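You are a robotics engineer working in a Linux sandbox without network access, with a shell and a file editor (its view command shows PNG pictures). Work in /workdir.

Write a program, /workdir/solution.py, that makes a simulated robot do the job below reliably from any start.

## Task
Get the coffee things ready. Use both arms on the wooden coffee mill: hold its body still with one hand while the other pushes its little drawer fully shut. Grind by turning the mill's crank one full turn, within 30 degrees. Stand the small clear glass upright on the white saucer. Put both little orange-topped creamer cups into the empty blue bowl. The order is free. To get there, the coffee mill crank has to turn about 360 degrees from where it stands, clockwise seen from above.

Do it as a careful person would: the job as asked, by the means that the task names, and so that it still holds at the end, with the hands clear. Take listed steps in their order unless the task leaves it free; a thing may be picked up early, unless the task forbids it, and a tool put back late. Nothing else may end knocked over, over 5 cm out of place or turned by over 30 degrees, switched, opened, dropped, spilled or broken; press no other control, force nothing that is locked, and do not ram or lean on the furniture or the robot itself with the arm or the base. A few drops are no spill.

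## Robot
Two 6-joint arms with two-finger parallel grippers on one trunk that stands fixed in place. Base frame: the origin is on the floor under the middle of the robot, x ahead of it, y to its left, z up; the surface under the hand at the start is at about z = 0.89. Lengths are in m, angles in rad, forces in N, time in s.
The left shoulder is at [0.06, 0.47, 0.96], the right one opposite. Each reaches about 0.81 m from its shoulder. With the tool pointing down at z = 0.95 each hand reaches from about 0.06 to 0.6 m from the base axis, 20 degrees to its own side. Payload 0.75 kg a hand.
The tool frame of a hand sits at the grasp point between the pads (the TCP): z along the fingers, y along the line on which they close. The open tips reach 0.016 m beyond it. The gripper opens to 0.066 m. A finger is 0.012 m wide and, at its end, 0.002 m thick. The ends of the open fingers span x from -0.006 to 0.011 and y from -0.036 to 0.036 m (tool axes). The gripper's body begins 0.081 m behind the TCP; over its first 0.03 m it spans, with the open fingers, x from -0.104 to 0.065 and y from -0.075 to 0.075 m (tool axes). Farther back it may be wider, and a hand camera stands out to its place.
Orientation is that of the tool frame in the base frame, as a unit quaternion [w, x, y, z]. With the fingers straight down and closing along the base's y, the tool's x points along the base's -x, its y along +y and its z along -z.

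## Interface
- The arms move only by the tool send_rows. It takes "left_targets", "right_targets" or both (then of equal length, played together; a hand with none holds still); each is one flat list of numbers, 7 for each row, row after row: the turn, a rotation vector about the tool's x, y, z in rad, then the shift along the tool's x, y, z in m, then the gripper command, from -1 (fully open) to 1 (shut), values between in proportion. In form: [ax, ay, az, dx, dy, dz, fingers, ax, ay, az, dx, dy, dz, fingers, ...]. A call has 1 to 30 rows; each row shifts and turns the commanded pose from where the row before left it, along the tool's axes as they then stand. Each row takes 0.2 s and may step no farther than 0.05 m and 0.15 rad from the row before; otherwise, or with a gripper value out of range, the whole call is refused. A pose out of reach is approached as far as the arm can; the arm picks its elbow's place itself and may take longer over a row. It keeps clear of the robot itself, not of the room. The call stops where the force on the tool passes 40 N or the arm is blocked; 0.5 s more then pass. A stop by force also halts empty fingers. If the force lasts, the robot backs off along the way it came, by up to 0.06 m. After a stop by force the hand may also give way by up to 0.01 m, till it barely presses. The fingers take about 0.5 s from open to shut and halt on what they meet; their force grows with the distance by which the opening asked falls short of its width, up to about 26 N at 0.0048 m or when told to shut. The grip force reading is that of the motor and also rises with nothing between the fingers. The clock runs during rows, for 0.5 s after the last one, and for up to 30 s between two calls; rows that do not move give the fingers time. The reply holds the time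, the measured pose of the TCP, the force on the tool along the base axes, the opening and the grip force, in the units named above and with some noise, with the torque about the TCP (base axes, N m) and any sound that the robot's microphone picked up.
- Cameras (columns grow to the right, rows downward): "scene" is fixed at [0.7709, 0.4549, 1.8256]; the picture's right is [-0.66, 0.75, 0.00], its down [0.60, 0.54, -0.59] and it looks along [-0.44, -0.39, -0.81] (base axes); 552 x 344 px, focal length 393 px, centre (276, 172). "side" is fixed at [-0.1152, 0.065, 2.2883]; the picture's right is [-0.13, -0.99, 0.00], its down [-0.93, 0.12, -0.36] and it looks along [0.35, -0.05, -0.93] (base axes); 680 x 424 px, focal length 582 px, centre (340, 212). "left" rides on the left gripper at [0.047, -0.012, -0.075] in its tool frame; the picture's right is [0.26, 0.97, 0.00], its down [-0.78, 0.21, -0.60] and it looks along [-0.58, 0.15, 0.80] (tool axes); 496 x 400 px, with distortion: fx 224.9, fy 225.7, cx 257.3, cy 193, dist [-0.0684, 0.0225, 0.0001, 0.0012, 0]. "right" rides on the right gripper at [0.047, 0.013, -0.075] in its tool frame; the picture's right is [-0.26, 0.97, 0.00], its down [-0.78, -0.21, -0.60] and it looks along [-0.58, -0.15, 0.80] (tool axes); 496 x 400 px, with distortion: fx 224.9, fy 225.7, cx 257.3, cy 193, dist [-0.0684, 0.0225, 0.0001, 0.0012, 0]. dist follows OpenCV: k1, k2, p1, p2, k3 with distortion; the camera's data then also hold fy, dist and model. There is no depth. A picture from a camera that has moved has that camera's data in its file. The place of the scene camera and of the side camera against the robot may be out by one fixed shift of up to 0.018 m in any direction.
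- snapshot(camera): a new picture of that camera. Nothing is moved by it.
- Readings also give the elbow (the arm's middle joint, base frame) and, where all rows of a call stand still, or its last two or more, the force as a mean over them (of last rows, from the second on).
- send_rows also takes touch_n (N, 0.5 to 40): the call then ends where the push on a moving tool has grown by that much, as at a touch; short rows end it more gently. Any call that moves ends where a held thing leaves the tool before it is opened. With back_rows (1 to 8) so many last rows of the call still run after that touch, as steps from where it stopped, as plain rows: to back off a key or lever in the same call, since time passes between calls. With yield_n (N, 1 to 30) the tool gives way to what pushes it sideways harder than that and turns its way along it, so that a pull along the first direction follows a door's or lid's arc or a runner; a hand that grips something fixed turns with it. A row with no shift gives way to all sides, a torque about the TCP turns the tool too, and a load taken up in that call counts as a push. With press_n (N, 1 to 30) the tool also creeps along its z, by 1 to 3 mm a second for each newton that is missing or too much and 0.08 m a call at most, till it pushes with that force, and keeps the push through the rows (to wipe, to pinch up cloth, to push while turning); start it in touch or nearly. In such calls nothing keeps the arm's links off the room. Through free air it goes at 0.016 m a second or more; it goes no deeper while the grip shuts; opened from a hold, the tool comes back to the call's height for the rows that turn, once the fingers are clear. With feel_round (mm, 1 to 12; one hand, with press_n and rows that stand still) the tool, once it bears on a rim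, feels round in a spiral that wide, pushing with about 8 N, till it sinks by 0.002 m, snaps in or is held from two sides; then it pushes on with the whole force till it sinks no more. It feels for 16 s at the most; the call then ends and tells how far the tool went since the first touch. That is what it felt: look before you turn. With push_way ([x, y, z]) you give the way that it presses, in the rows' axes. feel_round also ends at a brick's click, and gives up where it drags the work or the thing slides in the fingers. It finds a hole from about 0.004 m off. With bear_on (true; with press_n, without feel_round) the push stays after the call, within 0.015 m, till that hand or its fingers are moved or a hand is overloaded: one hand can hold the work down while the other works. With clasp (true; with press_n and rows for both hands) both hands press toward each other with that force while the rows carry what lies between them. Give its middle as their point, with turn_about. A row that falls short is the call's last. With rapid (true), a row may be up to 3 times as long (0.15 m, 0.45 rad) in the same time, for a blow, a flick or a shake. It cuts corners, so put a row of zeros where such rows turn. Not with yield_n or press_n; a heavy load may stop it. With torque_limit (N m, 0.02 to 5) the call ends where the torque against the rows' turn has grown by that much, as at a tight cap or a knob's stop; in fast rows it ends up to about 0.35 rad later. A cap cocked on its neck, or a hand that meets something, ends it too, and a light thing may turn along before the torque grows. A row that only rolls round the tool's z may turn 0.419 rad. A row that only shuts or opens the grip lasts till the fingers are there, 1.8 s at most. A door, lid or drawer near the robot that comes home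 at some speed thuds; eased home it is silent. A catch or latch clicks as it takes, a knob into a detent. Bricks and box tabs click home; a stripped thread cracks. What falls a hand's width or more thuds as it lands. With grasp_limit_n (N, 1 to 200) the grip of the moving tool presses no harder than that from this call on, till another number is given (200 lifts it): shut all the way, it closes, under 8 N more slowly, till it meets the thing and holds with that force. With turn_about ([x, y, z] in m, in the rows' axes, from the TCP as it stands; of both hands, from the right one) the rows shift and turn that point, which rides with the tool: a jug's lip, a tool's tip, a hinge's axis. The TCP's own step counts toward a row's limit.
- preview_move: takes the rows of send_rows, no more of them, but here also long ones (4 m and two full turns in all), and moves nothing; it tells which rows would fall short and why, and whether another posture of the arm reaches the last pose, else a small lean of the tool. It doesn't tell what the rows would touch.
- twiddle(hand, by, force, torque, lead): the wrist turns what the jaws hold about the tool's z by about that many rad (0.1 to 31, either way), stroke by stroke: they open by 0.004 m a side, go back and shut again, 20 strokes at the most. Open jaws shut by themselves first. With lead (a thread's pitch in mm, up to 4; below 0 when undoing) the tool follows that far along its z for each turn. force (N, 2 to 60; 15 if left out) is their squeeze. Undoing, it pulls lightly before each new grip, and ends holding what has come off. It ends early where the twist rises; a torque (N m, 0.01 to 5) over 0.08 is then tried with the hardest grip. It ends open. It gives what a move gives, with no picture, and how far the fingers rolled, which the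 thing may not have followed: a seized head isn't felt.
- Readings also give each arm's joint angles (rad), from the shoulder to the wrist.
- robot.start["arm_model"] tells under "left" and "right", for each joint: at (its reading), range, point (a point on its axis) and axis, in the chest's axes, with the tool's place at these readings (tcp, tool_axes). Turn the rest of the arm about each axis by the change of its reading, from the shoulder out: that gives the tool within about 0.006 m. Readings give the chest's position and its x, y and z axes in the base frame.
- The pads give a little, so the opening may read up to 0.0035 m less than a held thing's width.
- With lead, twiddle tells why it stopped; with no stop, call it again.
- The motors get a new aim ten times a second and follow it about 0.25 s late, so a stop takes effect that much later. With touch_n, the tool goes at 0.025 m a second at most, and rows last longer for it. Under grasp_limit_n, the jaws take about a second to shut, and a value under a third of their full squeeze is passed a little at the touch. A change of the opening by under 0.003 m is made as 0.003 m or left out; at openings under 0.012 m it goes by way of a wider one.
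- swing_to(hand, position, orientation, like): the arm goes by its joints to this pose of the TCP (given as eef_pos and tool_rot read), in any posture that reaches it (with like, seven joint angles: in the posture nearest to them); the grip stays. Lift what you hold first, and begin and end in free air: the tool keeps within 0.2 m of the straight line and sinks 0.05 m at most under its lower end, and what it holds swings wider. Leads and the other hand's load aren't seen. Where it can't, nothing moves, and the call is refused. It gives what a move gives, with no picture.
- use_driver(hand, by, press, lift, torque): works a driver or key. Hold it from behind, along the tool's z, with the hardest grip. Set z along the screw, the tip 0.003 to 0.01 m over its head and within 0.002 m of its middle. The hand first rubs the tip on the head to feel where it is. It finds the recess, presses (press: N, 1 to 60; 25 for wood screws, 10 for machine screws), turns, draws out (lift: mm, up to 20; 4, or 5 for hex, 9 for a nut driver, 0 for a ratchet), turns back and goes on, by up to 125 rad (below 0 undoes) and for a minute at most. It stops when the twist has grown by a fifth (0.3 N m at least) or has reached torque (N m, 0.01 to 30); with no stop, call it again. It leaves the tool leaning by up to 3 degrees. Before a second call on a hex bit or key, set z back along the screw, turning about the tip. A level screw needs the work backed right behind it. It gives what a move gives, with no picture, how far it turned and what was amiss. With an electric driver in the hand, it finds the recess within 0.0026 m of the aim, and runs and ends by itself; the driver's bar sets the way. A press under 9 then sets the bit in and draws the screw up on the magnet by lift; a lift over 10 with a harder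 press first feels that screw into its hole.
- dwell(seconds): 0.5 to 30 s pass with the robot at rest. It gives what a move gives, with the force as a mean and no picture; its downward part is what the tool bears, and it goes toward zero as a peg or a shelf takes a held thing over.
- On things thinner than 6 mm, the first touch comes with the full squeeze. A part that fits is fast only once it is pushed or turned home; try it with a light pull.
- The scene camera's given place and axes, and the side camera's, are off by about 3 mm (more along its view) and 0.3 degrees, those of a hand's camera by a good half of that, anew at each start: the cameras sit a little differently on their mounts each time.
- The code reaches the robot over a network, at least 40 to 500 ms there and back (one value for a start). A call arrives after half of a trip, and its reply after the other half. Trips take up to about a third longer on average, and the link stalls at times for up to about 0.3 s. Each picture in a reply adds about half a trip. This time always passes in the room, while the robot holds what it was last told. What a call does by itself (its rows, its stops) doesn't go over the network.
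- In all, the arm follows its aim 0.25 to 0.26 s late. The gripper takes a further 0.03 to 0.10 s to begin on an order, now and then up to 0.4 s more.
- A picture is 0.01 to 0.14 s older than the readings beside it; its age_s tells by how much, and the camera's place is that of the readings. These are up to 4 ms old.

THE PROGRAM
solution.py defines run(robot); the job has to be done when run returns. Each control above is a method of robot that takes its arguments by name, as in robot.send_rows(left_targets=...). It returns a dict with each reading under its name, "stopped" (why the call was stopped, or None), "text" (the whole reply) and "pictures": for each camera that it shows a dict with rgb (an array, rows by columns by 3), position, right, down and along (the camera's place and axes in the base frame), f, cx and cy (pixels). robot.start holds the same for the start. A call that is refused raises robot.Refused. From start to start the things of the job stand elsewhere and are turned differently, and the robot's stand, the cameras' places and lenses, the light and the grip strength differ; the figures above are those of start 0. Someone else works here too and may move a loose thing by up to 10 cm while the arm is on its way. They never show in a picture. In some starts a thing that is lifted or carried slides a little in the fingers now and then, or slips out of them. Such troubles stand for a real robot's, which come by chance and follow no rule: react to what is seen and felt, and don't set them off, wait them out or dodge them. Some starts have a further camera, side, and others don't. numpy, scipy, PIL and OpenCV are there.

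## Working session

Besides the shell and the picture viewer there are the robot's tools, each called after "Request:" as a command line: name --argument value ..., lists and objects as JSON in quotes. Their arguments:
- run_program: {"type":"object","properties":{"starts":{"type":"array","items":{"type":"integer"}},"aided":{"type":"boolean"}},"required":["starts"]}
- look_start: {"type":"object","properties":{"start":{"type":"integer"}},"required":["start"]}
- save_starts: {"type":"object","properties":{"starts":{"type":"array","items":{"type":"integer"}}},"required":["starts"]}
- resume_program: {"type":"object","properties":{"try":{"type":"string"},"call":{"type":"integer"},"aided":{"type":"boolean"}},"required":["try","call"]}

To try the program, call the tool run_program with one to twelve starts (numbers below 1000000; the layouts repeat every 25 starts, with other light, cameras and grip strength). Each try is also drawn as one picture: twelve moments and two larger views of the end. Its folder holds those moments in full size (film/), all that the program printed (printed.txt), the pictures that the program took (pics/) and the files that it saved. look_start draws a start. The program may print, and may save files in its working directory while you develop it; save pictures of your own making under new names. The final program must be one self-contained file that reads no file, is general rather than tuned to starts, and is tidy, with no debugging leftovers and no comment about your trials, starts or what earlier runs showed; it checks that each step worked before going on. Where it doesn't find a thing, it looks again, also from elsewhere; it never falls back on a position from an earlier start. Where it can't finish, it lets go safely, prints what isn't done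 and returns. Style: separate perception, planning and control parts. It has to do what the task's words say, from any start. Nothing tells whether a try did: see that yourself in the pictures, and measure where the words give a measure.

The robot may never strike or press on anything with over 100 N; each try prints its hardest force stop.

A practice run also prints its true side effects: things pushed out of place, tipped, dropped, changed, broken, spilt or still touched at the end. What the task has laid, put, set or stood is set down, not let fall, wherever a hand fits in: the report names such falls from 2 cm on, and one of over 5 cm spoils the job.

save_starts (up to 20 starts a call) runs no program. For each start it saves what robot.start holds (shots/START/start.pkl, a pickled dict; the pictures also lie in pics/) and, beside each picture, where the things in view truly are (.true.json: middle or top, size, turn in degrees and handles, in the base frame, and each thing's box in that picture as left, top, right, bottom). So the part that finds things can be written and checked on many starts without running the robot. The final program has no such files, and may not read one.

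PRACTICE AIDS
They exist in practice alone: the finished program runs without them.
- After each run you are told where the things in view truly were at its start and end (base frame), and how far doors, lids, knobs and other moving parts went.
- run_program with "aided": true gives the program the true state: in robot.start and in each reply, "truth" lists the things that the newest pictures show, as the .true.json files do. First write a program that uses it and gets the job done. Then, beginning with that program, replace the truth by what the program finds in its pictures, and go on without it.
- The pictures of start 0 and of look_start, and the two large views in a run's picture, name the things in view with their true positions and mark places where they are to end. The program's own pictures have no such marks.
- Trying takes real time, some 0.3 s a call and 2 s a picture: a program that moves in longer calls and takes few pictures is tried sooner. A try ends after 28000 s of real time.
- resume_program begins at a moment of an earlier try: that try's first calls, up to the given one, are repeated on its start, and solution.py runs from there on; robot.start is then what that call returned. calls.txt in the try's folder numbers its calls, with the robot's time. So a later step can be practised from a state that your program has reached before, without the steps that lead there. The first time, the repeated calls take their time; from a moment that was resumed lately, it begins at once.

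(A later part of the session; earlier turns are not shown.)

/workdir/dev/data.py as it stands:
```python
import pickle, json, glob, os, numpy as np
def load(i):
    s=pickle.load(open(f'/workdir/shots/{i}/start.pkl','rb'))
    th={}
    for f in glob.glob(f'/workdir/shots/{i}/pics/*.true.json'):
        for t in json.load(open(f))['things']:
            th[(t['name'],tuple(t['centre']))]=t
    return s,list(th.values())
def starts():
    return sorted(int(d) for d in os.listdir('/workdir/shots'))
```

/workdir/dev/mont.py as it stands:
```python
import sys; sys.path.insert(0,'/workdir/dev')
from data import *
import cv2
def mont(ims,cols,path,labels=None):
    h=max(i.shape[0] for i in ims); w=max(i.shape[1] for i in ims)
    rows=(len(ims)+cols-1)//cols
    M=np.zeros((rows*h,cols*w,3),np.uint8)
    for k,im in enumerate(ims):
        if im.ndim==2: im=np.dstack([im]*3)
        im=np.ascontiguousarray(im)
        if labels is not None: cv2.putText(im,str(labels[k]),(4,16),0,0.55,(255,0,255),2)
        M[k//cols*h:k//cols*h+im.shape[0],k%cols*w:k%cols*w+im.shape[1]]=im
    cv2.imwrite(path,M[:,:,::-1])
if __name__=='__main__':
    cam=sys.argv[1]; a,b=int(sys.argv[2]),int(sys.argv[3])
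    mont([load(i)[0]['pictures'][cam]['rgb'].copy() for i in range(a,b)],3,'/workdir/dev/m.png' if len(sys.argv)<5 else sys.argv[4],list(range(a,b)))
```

View /workdir/dev/m1.png

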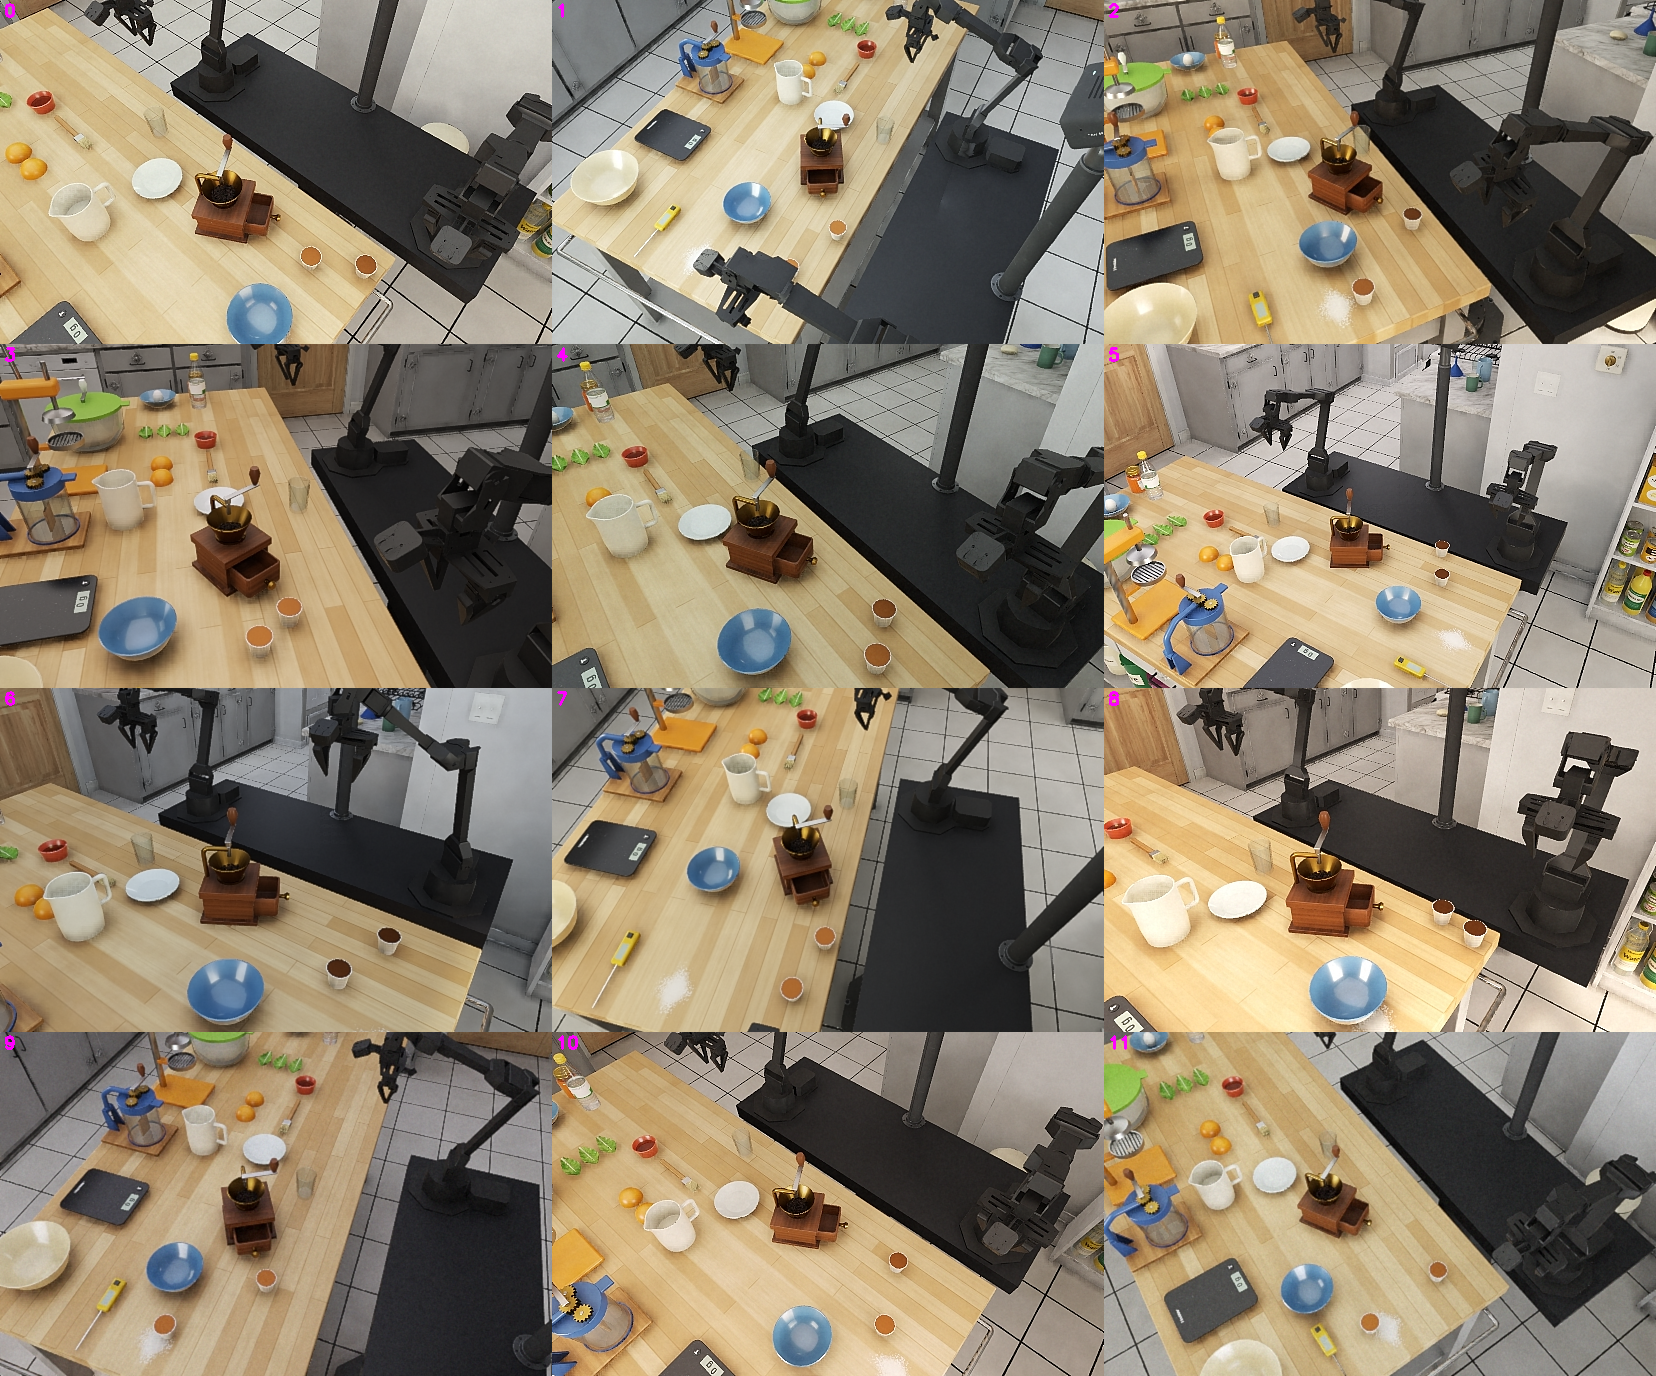

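View /workdir/dev/m3.png

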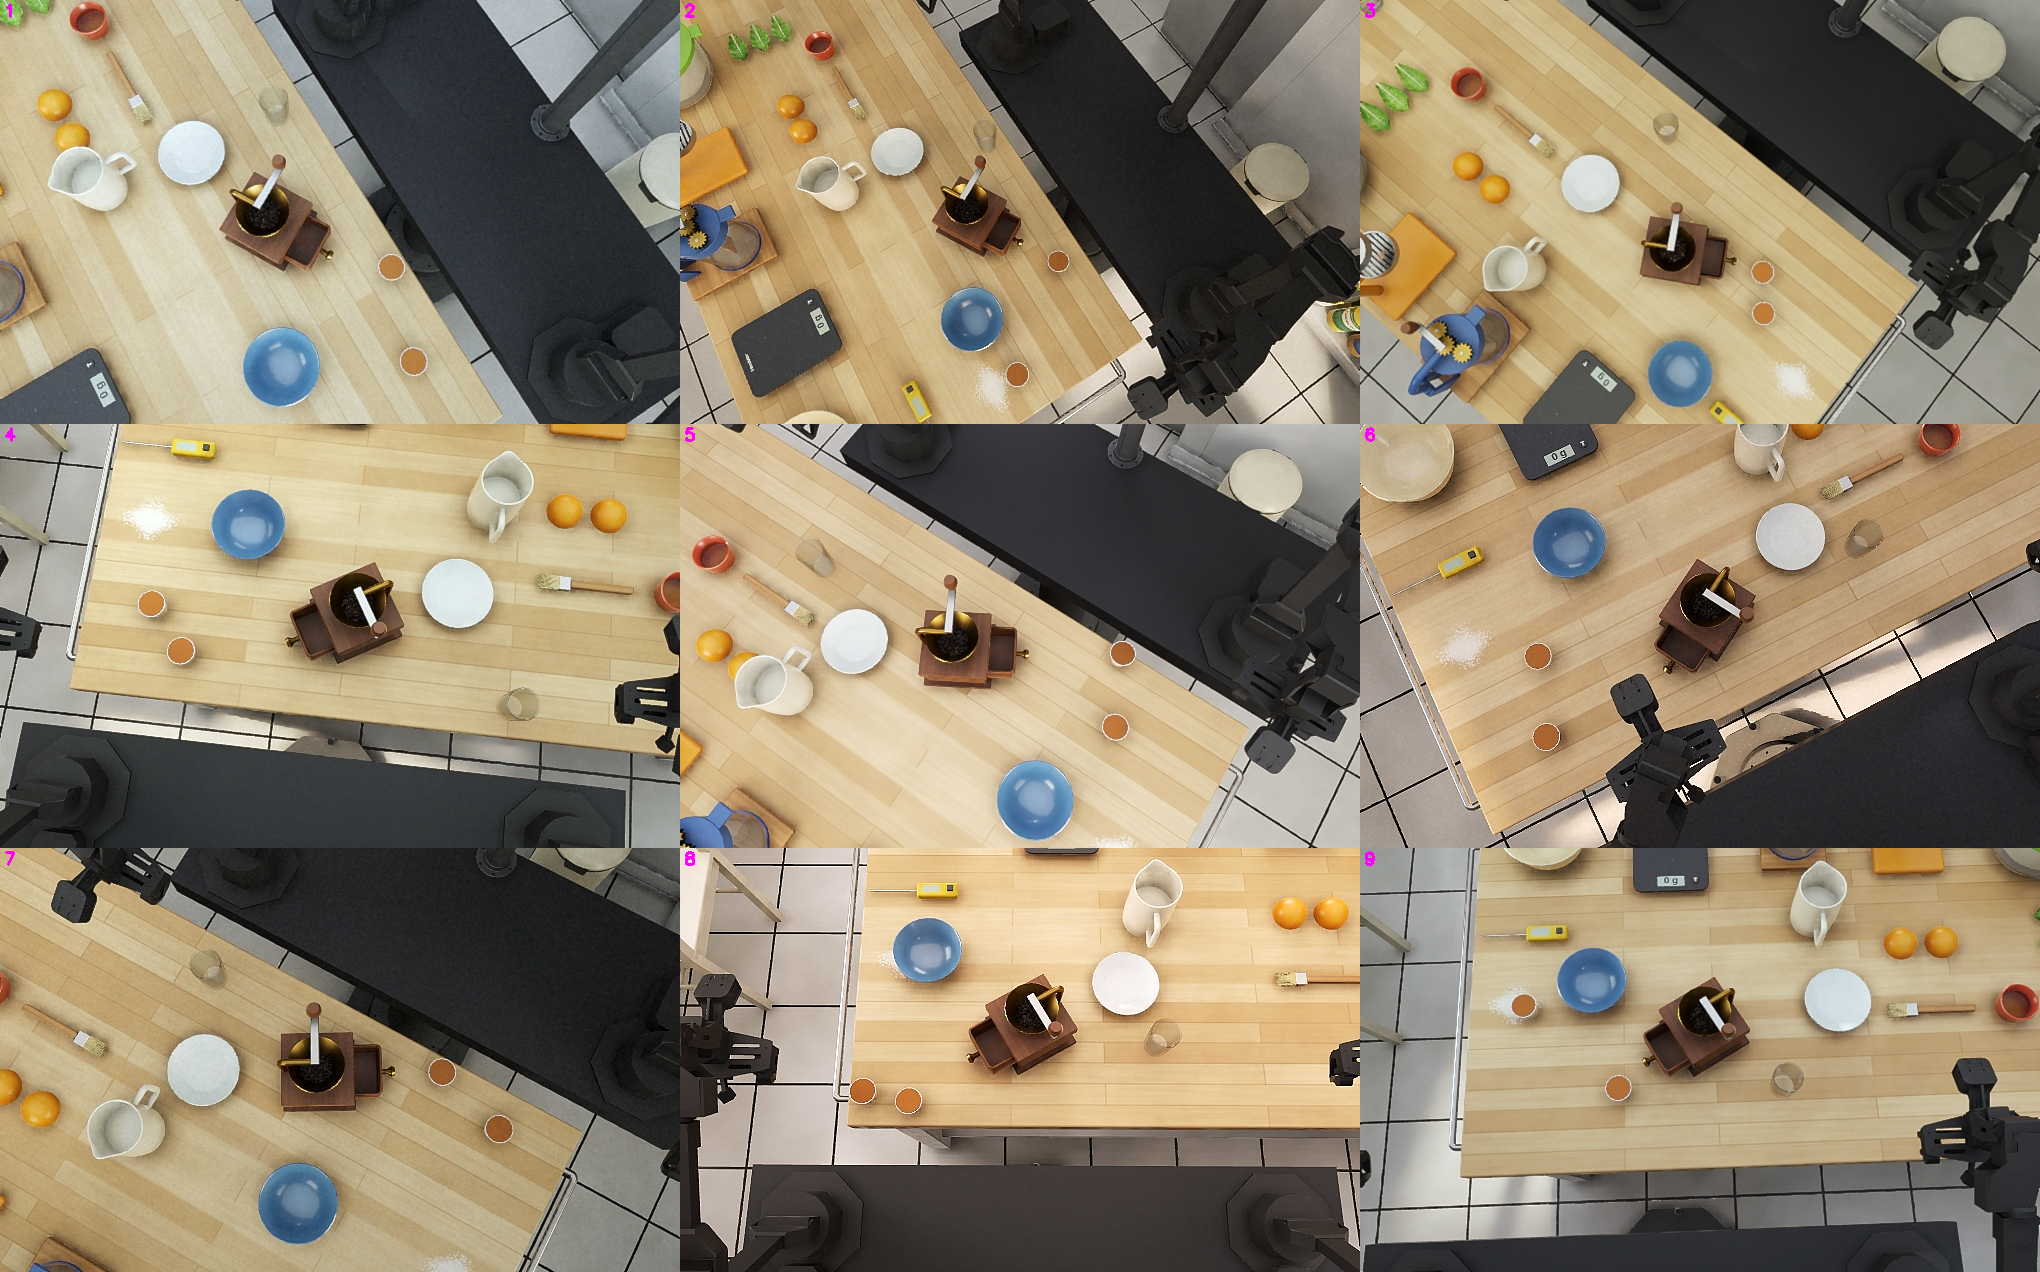

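```bash
cd /workdir; cat > dev/zoom.py <<'E'
import sys; sys.path.insert(0,'/workdir/dev')
from data import *
from mont import mont
import cv2
def proj(p,X):
    d=np.asarray(X,float)-p['position']
    x=d@p['right']/(d@p['along']); y=d@p['down']/(d@p['along'])
    return np.array([p['cx']+p['f']*x,p['cy']+p['f']*y])
ims=[];L=[]
for i,c in [(3,'scene'),(4,'scene'),(6,'scene'),(8,'scene'),(25,'scene'),(35,'scene'),(38,'scene'),(7,'scene'),(1,'side'),(4,'side'),(7,'side'),(5,'side')]:
    s,th=load(i); p=s['pictures'][c]
    m=[t for t in th if t['name']=='hand coffee mill'][0]
    u=proj(p,np.array(m['centre'])+[-.01,.02,0]).astype(int)
    im=np.pad(p['rgb'],((100,100),(100,100),(0,0)))[u[1]+100-70:u[1]+100+70,u[0]+100-70:u[0]+100+70]
    ims.append(cv2.resize(im,None,fx=3.5,fy=3.5,interpolation=cv2.INTER_CUBIC)); L.append(f'{i} {c}')
mont(ims,4,'/workdir/dev/m.png',L)
E
python3 dev/zoom.py
```

```text
(no output)
```

View /workdir/dev/m.png

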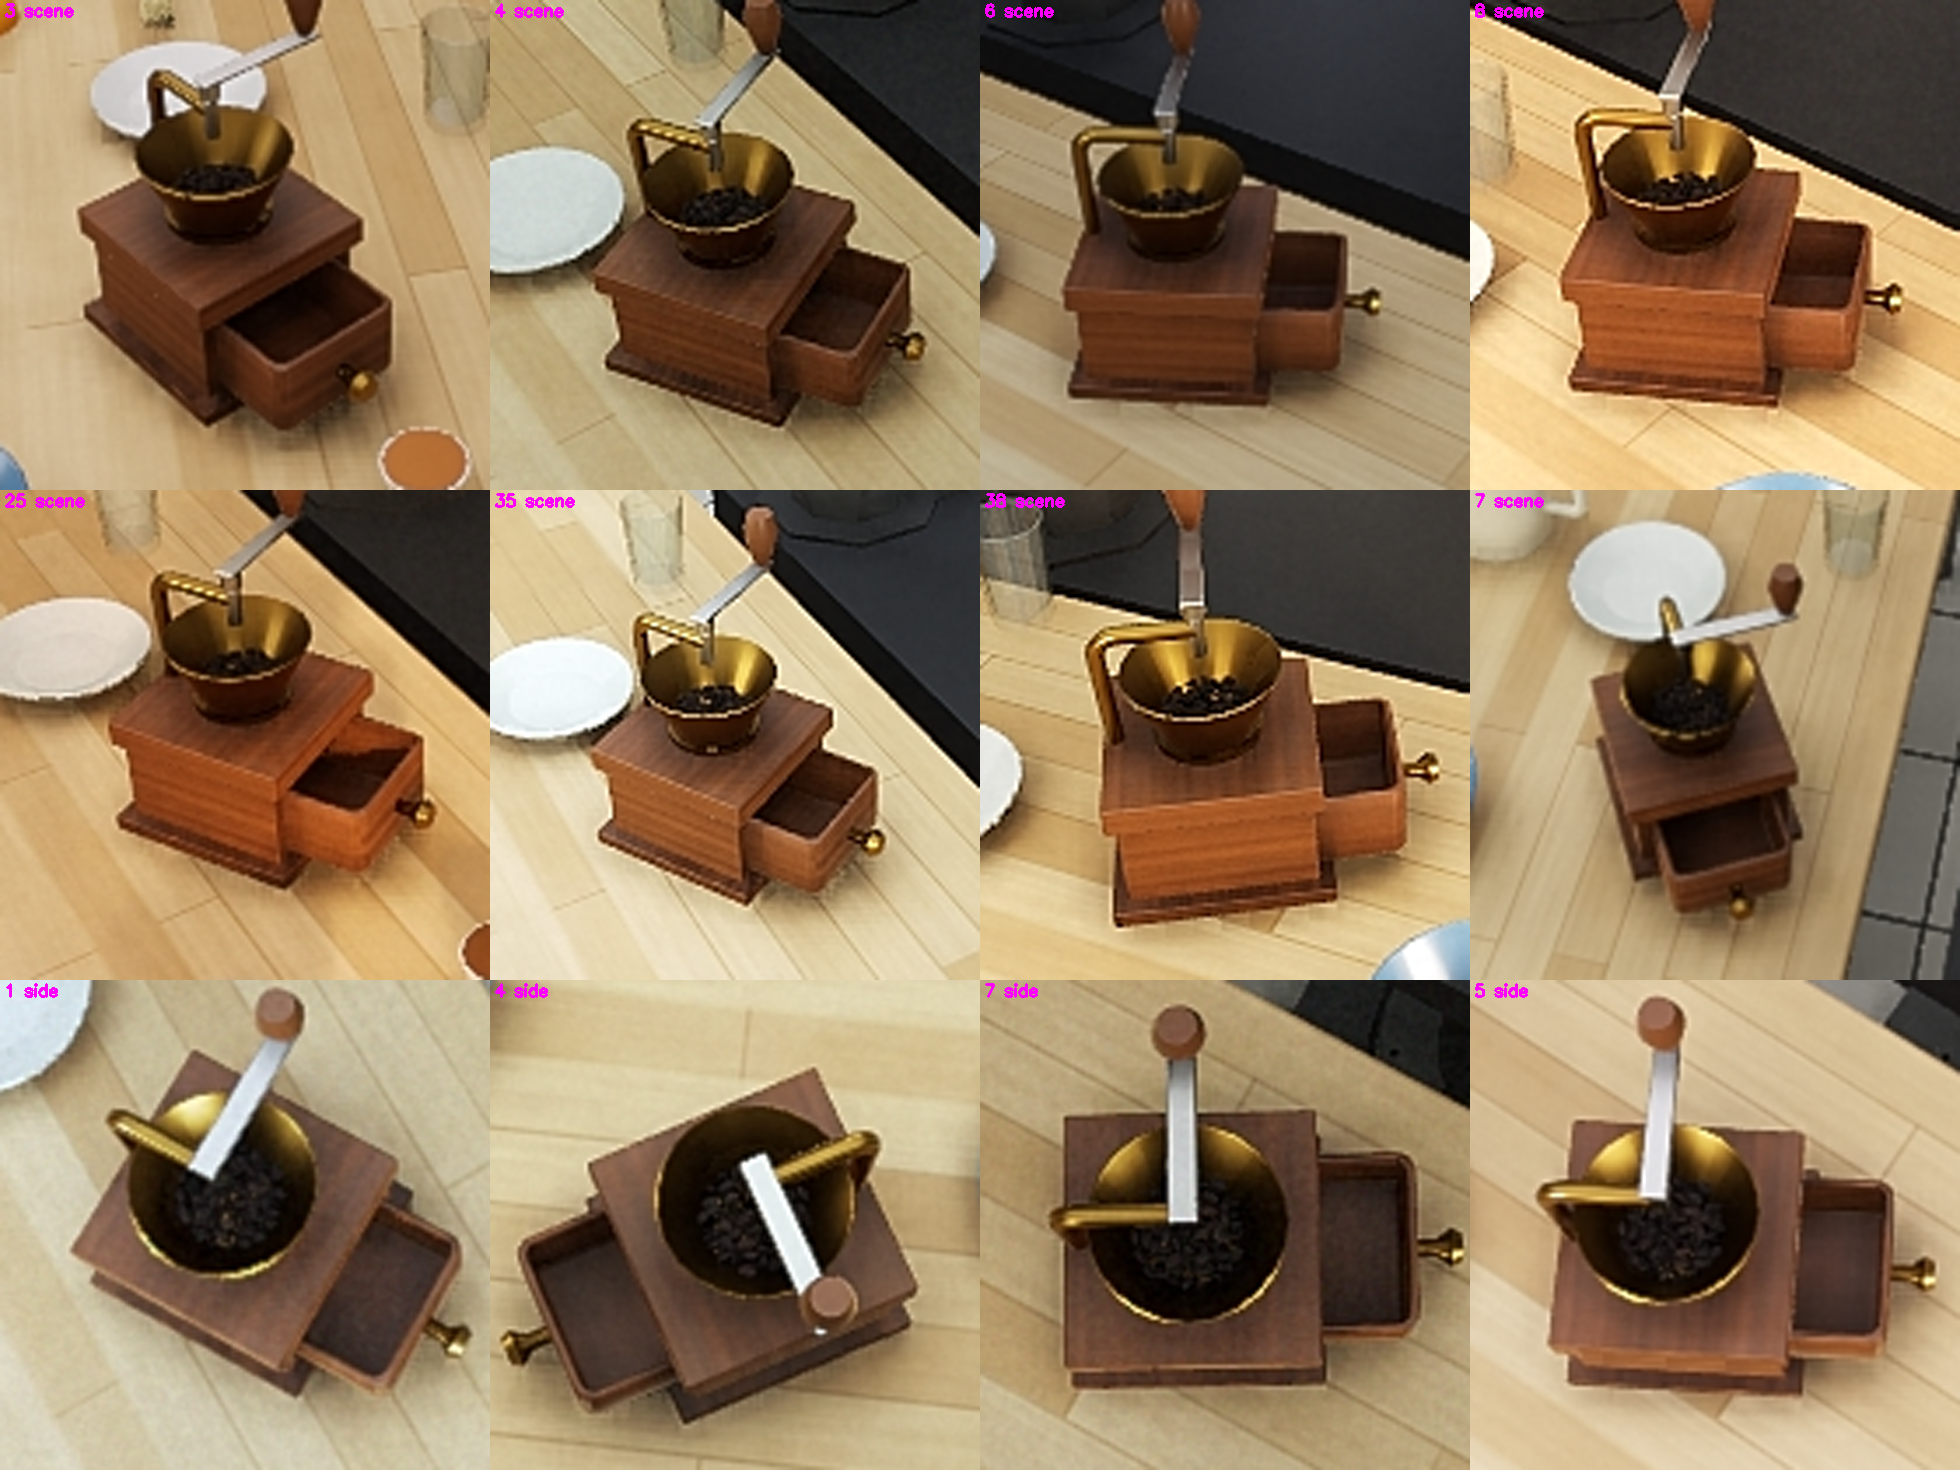

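```bash
cd /workdir; cat > solution.py <<'E'
import numpy as np, pickle, time
from scipy.spatial.transform import Rotation as Rot
np.set_printoptions(precision=4,suppress=True,linewidth=160)
def pose(r,h):
    q=r[h+'_tool_rot']; return np.array(r[h+'_eef_pos']),Rot.from_quat([q[1],q[2],q[3],q[0]]).as_matrix()
def rows(p0,R0,p1,R1,g,step=0.03,astep=0.1):
    rv=Rot.from_matrix(R0.T@R1).as_rotvec()
    n=max(1,int(np.ceil(max(np.linalg.norm(p1-p0)/step,np.linalg.norm(rv)/astep))))
    out=[];R=R0
    for i in range(n):
        out+=list(rv/n)+list(R.T@(p1-p0)/n)+[g]
        R=R@Rot.from_rotvec(rv/n).as_matrix()
    return [float(x) for x in out]
def run(robot):
    r=robot.start
    print([m for m in dir(robot) if not m.startswith('_')])
    T=r['truth']; print(type(T), T)
    p,R=pose(r,'left')
    def show(tag,r,p1,R1):
        pm,Rm=pose(r,'left')
        print(tag,'t',r['clock'],'err',pm-p1,np.degrees(Rot.from_matrix(Rm@R1.T).as_rotvec()),'F',r['left_wrist_force'],list(r['pictures']),r['stopped'])
    p1=np.array([0.40,0.25,1.06])
    r=robot.send_rows(left_targets=rows(p,R,p1,R,-1)); show('move',r,p1,R); print(r['text']); print(list(r))
    for k in range(3):
        r=robot.send_rows(left_targets=[0,0,0,0,0,0,-1]*2); show('still',r,p1,R)
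    r=robot.snapshot(camera='left'); print(r['text']); print(list(r))
    for d in ([0.005,0,0],[0.005,0,0],[-0.005,0,0],[-0.005,0,0],[0,0.005,0],[0,0.005,0],[0,-0.005,0],[0,-0.005,0],[0,0,-0.005],[0,0,-0.005],[0,0,0.005],[0,0,0.005]):
        p2=p1+d
        r=robot.send_rows(left_targets=rows(p1,R,p2,R,-1)); p1=p2; show(str(d),r,p1,R)
    R2=Rot.from_euler('z',-30,degrees=True).as_matrix()@Rot.from_euler('y',-30,degrees=True).as_matrix()@R
    r=robot.send_rows(left_targets=rows(p1,R,p1,R2,-1)); show('tilt',r,p1,R2)
    r=robot.snapshot(camera='left')
    r=robot.preview_move(left_targets=[0,0,0,0,0,0.5,-1]); print(r['text'],list(r))
    r=robot.dwell(seconds=1); print(r['text']); show('dwell',r,p1,R2)
    for g in (1,0,-0.5,-1):
        r=robot.send_rows(left_targets=[0,0,0,0,0,0,g]); print(g,r['left_gripper_width'],r['left_grip_force'],r['clock'])
        r=robot.snapshot(camera='left')
    r=robot.snapshot(camera='scene')
E
```

```text
(no output)
```

Request:
run_program --starts '[0]' --aided true

```text
start 0: the program ran to its end; ended at 38 s after 30 calls; force stops 0; side effects: none; picture: runs/003_start0/film.png
truly, at the start (base frame, m): hand coffee mill middle [0.45, -0.005, 0.981], turned -150.0 degrees; coffee mill drawer middle [0.416, 0.054, 0.924], slid to 0.06 (shut 0.0, open 0.08); coffee mill crank middle [0.4, -0.034, 1.103], turned to -0.0 degrees (shut 0.0, open 360.0); small glass middle [0.381, -0.38, 0.935], turned 81.0 degrees; saucer middle [0.502, -0.236, 0.902], turned -28.0 degrees; creamer cup middle [0.408, 0.245, 0.911], turned 146.0 degrees; cereal bowl middle [0.596, 0.251, 0.92], turned -22.0 degrees; creamer cup middle [0.337, 0.357, 0.911], turned -107.0 degrees; basting brush middle [0.565, -0.586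, 0.897], turned 90.0 degrees
truly, at the end (base frame, m): hand coffee mill middle [0.45, -0.005, 0.981], turned -150.0 degrees; coffee mill drawer middle [0.416, 0.054, 0.924], slid to 0.06 (shut 0.0, open 0.08); coffee mill crank middle [0.4, -0.034, 1.103], turned to -0.0 degrees (shut 0.0, open 360.0); small glass middle [0.381, -0.38, 0.935], turned 81.0 degrees; saucer middle [0.502, -0.236, 0.902], turned -28.0 degrees; creamer cup middle [0.408, 0.245, 0.911], turned 146.0 degrees; cereal bowl middle [0.596, 0.251, 0.92], turned -22.0 degrees; creamer cup middle [0.337, 0.357, 0.911], turned -107.0 degrees; coffee mill hopper middle [0.45, -0.005, 1.011], turned 90.0 degrees; basting brush middle [0.565, -0.586, 0.897], turned 90.0 degrees; thermometer button middle [0.77, 0.206, 0.912], slid to -0.0 (shut 0.0, open 0.004); probe thermometer middle [0.77, 0.288, 0.899], turned 90.0 degrees
truly, parts that move: coffee mill drawer slides from 0 (shut) to 80 (open) mm: 60 at the start, 60 to 60 on the way, 60 at the end; coffee mill crank turns from 0 (shut) to 360 (open) degrees: -0 at the start, -0 to -0 on the way, -0 at the end; thermometer button slides from 0 (shut) to 4 (open) mm: -0 at the start, -0 to -0 on the way, -0 at the end
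  0.     -0.0007] F [-13.4, 7.9, -7.5] [] None
[0.005, 0, 0] t 10.1 err [-0.0024 -0.0008 -0.0006] [ 0.2292  0.     -0.0007] F [-13.3, 8.5, -6.8] [] None
[-0.005, 0, 0] t 11.2 err [ 0.0021 -0.0002 -0.0023] [ 0.3438  0.3438 -0.0007] F [6.3, -3.2, 5.7] [] None
[-0.005, 0, 0] t 12.5 err [ 0.0032 -0.0001 -0.0083] [ 0.9166  1.1458 -0.0016] F [14.5, -7.9, 5.4] [] None
[0, 0.005, 0] t 13.6 err [ 0.0022 -0.0029 -0.0105] [ 1.1458  1.3749 -0.0021] F [15.4, -10.3, 4.5] [] None
[0, 0.005, 0] t 14.8 err [ 0.002  -0.0033 -0.0102] [ 1.1458  1.3749 -0.0021] F [14.2, -9.7, 6.1] [] None
[0, -0.005, 0] t 16.0 err [ 0.0013  0.0008 -0.0097] [1.0315 1.2602 0.1127] F [-2.9, 2.4, -7.0] [] None
[0, -0.005, 0] t 17.2 err [ 0.0009  0.0012 -0.0063] [ 0.6875  0.6875 -0.0014] F [-6.3, 5.2, -7.1] [] None
[0, 0, -0.005] t 18.4 err [ 0.0016 -0.0001 -0.0027] [ 0.4583  0.4583 -0.0009] F [7.3, -3.3, 5.8] [] None
[0, 0, -0.005] t 19.6 err [ 0.0014  0.0001 -0.0036] [ 0.4583  0.5729 -0.0008] F [8.5, -4.5, 5.3] [] None
[0, 0, 0.005] t 20.7 err [ 0.0006  0.0005 -0.007 ] [ 0.6875  0.6875 -0.0014] F [-5.4, 4.6, -6.6] [] None
[0, 0, 0.005] t 21.9 err [ 0.0005  0.0007 -0.0072] [ 0.6875  0.6875 -0.0014] F [-6.3, 5.1, -7.7] [] None
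tilt t 24.5 err [ 0.0012 -0.0015 -0.008 ] [1.056  1.1268 0.0716] F [10.6, -9.2, 4.2] [] None
left hand would fall short: row 1 (row 1: joint 2 at its end (1 is at the shoulder); short by 0.027 m and 0.0 rad; no clear posture reaches the last pose from here) ['stopped', 'text', 'left hand would fall short', 'truth', 'pictures']
clock: 27.8
left_eef_pos: [0.4008, 0.249, 1.0514]
left_tool_rot: [0.237, 0.252, 0.936, -0.06]
left_wrist_force: [8.9, -8.0, 3.6]
left_mean force: [9.44, -7.67, 3.19]
left_moment: [0.22, 0.22, 0.0]
left_gripper_width: 0.066
left_grip_force: 0.0
left_joint angles: [0.595, -0.148, 0.0, 1.847, -0.049, 0.953, 0.087]
left_elbow: [0.0721, 0.462, 1.2659]
right_eef_pos: [0.3006, -0.4696, 1.1574]
right_tool_rot: [-0.005, -0.002, 1.0, 0.0]
right_wrist_force: [1.2, -0.1, -0.6]
right_mean force: [-0.09, -0.42, 0.09]
right_moment: [0.03, 0.03, 0.05]
right_gripper_width: 0.066
right_grip_force: 0.1
right_joint angles: [0.0, -0.335, 0.0, 1.585, 0.0, 1.901, -0.003]
right_elbow: [0.0181, -0.47, 1.2631]
chest position: [0.0001, 0.0001, 0.9599]
chest axes: [[1.0, 0.0, 0.0], [0.0, 1.0, 0.0], [0.0, 0.0, 1.0]]
dwell t 27.8 err [ 0.0008 -0.001  -0.0086] [ 0.9416  1.013  -0.0849] F [8.9, -8.0, 3.6] [] None
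1 0.0 18.3 29.4
0 0.0329 0.1 31.6
-0.5 0.049 0.0 33.7
-1 0.066 0.0 35.8
```

```bash
cd /workdir; ls -R runs/003_start0 | head -60; cut -c1-400 runs/003_start0/printed.txt | head -50; cat runs/003_start0/calls.txt | cut -c1-200| head -12
```

```text
runs/003_start0:
calls.txt
film
film.png
pics
printed.txt
solution.py

runs/003_start0/film:
00_0s.png
01_5s.png
02_5s.png
03_11s.png
04_17s.png
05_25s.png
06_25s.png
07_30s.png
08_36s.png
09_37s.png
10_37s.png
11_38s.png

runs/003_start0/pics:
000_left.json
000_left.png
000_right.json
000_right.png
000_scene.json
000_scene.png
000_side.json
000_side.png
006_left.json
006_left.png
023_left.json
023_left.png
027_left.json
027_left.png
030_left.json
030_left.png
032_left.json
032_left.png
035_left.json
035_left.png
036_scene.json
036_scene.png
['Refused', 'start']
<class 'list'> [{'name': 'hand coffee mill', 'centre': [0.45, -0.005, 0.981], 'size': [0.14, 0.14, 0.183], 'yaw': -150.0, 'tilt': 0, 'foot_top_z': [0.89, 1.073]}, {'name': 'coffee mill drawer', 'centre': [0.416, 0.054, 0.924], 'handles': [[0.381, 0.114, 0.932]], 'moves': 'slides', 'axis': [-0.5, 0.87, 0.0], 'now': 0.06, 'shut_open': [0.0, 0.08]}, {'name': 'coffee mill crank', 'centre': [0.4, -0.03
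move t 2.7 err [-0.0028  0.0029 -0.0001] [ 0.3438  0.3438 -0.0007] F [-11.1, 8.1, -4.9] [] None
clock: 2.7
left_eef_pos: [0.3972, 0.2529, 1.0599]
left_tool_rot: [-0.006, 0.0, 1.0, 0.004]
left_wrist_force: [-11.1, 8.1, -4.9]
left_moment: [0.12, 0.35, -0.05]
left_gripper_width: 0.066
left_grip_force: 0.0
left_joint angles: [0.572, 0.154, 0.0, 1.377, 0.0, 1.628, 0.572]
left_elbow: [0.1479, 0.4129, 1.2471]
right_eef_pos: [0.3006, -0.47, 1.1577]
right_tool_rot: [-0.005, -0.001, 1.0, 0.001]
right_wrist_force: [0.3, 0.3, 0.5]
right_moment: [0.04, 0.03, 0.0]
right_gripper_width: 0.066
right_grip_force: 0.1
right_joint angles: [-0.002, -0.335, 0.0, 1.585, 0.002, 1.901, -0.003]
right_elbow: [0.0181, -0.47, 1.2631]
left joints allow a turn about the tool's z of: [3.491, -2.443]
chest position: [0.0001, 0.0001, 0.9599]
chest axes: [[1.0, 0.0, 0.0], [0.0, 1.0, 0.0], [0.0, 0.0, 1.0]]
['stopped', 'text', 'clock', 'left_eef_pos', 'left_tool_rot', 'left_wrist_force', 'left_moment', 'left_gripper_width', 'left_grip_force', 'left_joint angles', 'left_elbow', 'right_eef_pos', 'right_tool_rot', 'right_wrist_force', 'right_moment', 'right_gripper_width', 'right_grip_force', 'right_joint angles', 'right_elbow', "left joints allow a turn about the tool's z of", 'chest position', 'chest 
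still t 4.0 err [-0.0018  0.0019 -0.0001] [ 0.3438  0.2292 -0.0008] F [-10.7, 8.2, -5.0] [] None
still t 5.5 err [-0.0016  0.0017  0.    ] [ 0.2292  0.2292 -0.0005] F [-10.3, 6.2, -4.6] [] None
still t 6.9 err [-0.0014  0.0015  0.0001] [ 0.3438  0.1146 -0.0009] F [-10.3, 7.0, -4.5] [] None
taken
['stopped', 'text', 'taken', 'truth', 'pictures']
[0.005, 0, 0] t 8.9 err [-0.0027 -0.0009  0.0001] [ 0.2292  0.     -0.0007] F [-13.4, 7.9, -7.5] [] None
[0.005, 0, 0] t 10.1 err [-0.0024 -0.0008 -0.0006] [ 0.2292  0.     -0.0007] F [-13.3, 8.5, -6.8] [] None
[-0.005, 0, 0] t 11.2 err [ 0.0021 -0.0002 -0.0023] [ 0.3438  0.3438 -0.0007] F [6.3, -3.2, 5.7] [] None
[-0.005, 0, 0] t 12.5 err [ 0.0032 -0.0001 -0.0083] [ 0.9166  1.1458 -0.0016] F [14.5, -7.9, 5.4] [] None
[0, 0.005, 0] t 13.6 err [ 0.0022 -0.0029 -0.0105] [ 1.1458  1.3749 -0.0021] F [15.4, -10.3, 4.5] [] None
[0, 0.005, 0] t 14.8 err [ 0.002  -0.0033 -0.0102] [ 1.1458  1.3749 -0.0021] F [14.2, -9.7, 6.1] [] None
[0, -0.005, 0] t 16.0 err [ 0.0013  0.0008 -0.0097] [1.0315 1.2602 0.1127] F [-2.9, 2.4, -7.0] [] None
[0, -0.005, 0] t 17.2 err [ 0.0009  0.0012 -0.0063] [ 0.6875  0.6875 -0.0014] F [-6.3, 5.2, -7.1] [] None
[0, 0, -0.005] t 18.4 err [ 0.0016 -0.0001 -0.0027] [ 0.4583  0.4583 -0.0009] F [7.3, -3.3, 5.8] [] None
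[0, 0, -0.005] t 19.6 err [ 0.0014  0.0001 -0.0036] [ 0.4583  0.5729 -0.0008] F [8.5, -4.5, 5.3] [] None
[0, 0, 0.005] t 20.7 err [ 0.0006  0.0005 -0.007 ] [ 0.6875  0.6875 -0.0014] F [-5.4, 4.6, -6.6] [] None
[0, 0, 0.005] t 21.9 err [ 0.0005  0.0007 -0.0072] [ 0.6875  0.6875 -0.0014] F [-6.3, 5.1, -7.7] [] None
tilt t 24.5 err [ 0.0012 -0.0015 -0.008 ] [1.056  1.1268 0.0716] F [10.6, -9.2, 4.2] [] None
left hand would fall short: row 1 (row 1: joint 2 at its end (1 is at the shoulder); short by 0.027 m and 0.0 rad; no clear posture reaches the last pose from here) ['stopped', 'text', 'left hand would fall short', 'truth', 'pictures']
clock: 27.8
left_eef_pos: [0.4008, 0.249, 1.0514]
left_tool_rot: [0.237, 0.252, 0.936, -0.06]
left_wrist_force: [8.9, -8.0, 3.6]
left_mean force: [9.44, -7.67, 3.19]
left_moment: [0.22, 0.22, 0.0]
left_gripper_width: 0.066
1 2.7 s send_rows
2 4.0 s send_rows
3 5.5 s send_rows
4 6.9 s send_rows
5 7.4 s snapshot
6 8.9 s send_rows
7 10.1 s send_rows
8 11.2 s send_rows
9 12.5 s send_rows
10 13.6 s send_rows
11 14.8 s send_rows
12 16.0 s send_rows
```

```bash
cd /workdir; cat > dev/show.py <<'E'
import sys,glob; sys.path.insert(0,'/workdir/dev')
from mont import mont
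import cv2
# show.py run cols scale patterns...
run=glob.glob(f'/workdir/runs/{int(sys.argv[1]):03d}_*')[0]; cols=int(sys.argv[2]); sc=float(sys.argv[3])
fs=[]
for p in sys.argv[4:]: fs+=sorted(glob.glob(f'{run}/{p}.png'))
mont([cv2.resize(cv2.imread(f)[:,:,::-1],None,fx=sc,fy=sc,interpolation=cv2.INTER_AREA if sc<1 else cv2.INTER_CUBIC) for f in fs],cols,'/workdir/dev/m.png',[f.split('/')[-1][:-4] for f in fs])
E
python3 dev/show.py 3 3 1 'pics/0[0-9][1-9]_*' pics/030_left 'film/11*'; cat runs/003_start0/pics/006_left.json
```

```text
{"position": [0.3524, 0.2379, 1.1352], "right": [-0.2572, 0.9663, 0.0102], "down": [0.7805, 0.2015, 0.5917], "along": [0.5697, 0.1601, -0.806], "f": 224.9, "cx": 257.3, "cy": 193.0, "fy": 225.7, "dist": [-0.0684, 0.0225, 0.0001, 0.0012, 0], "model": "radial", "age_s": 0.03}
```

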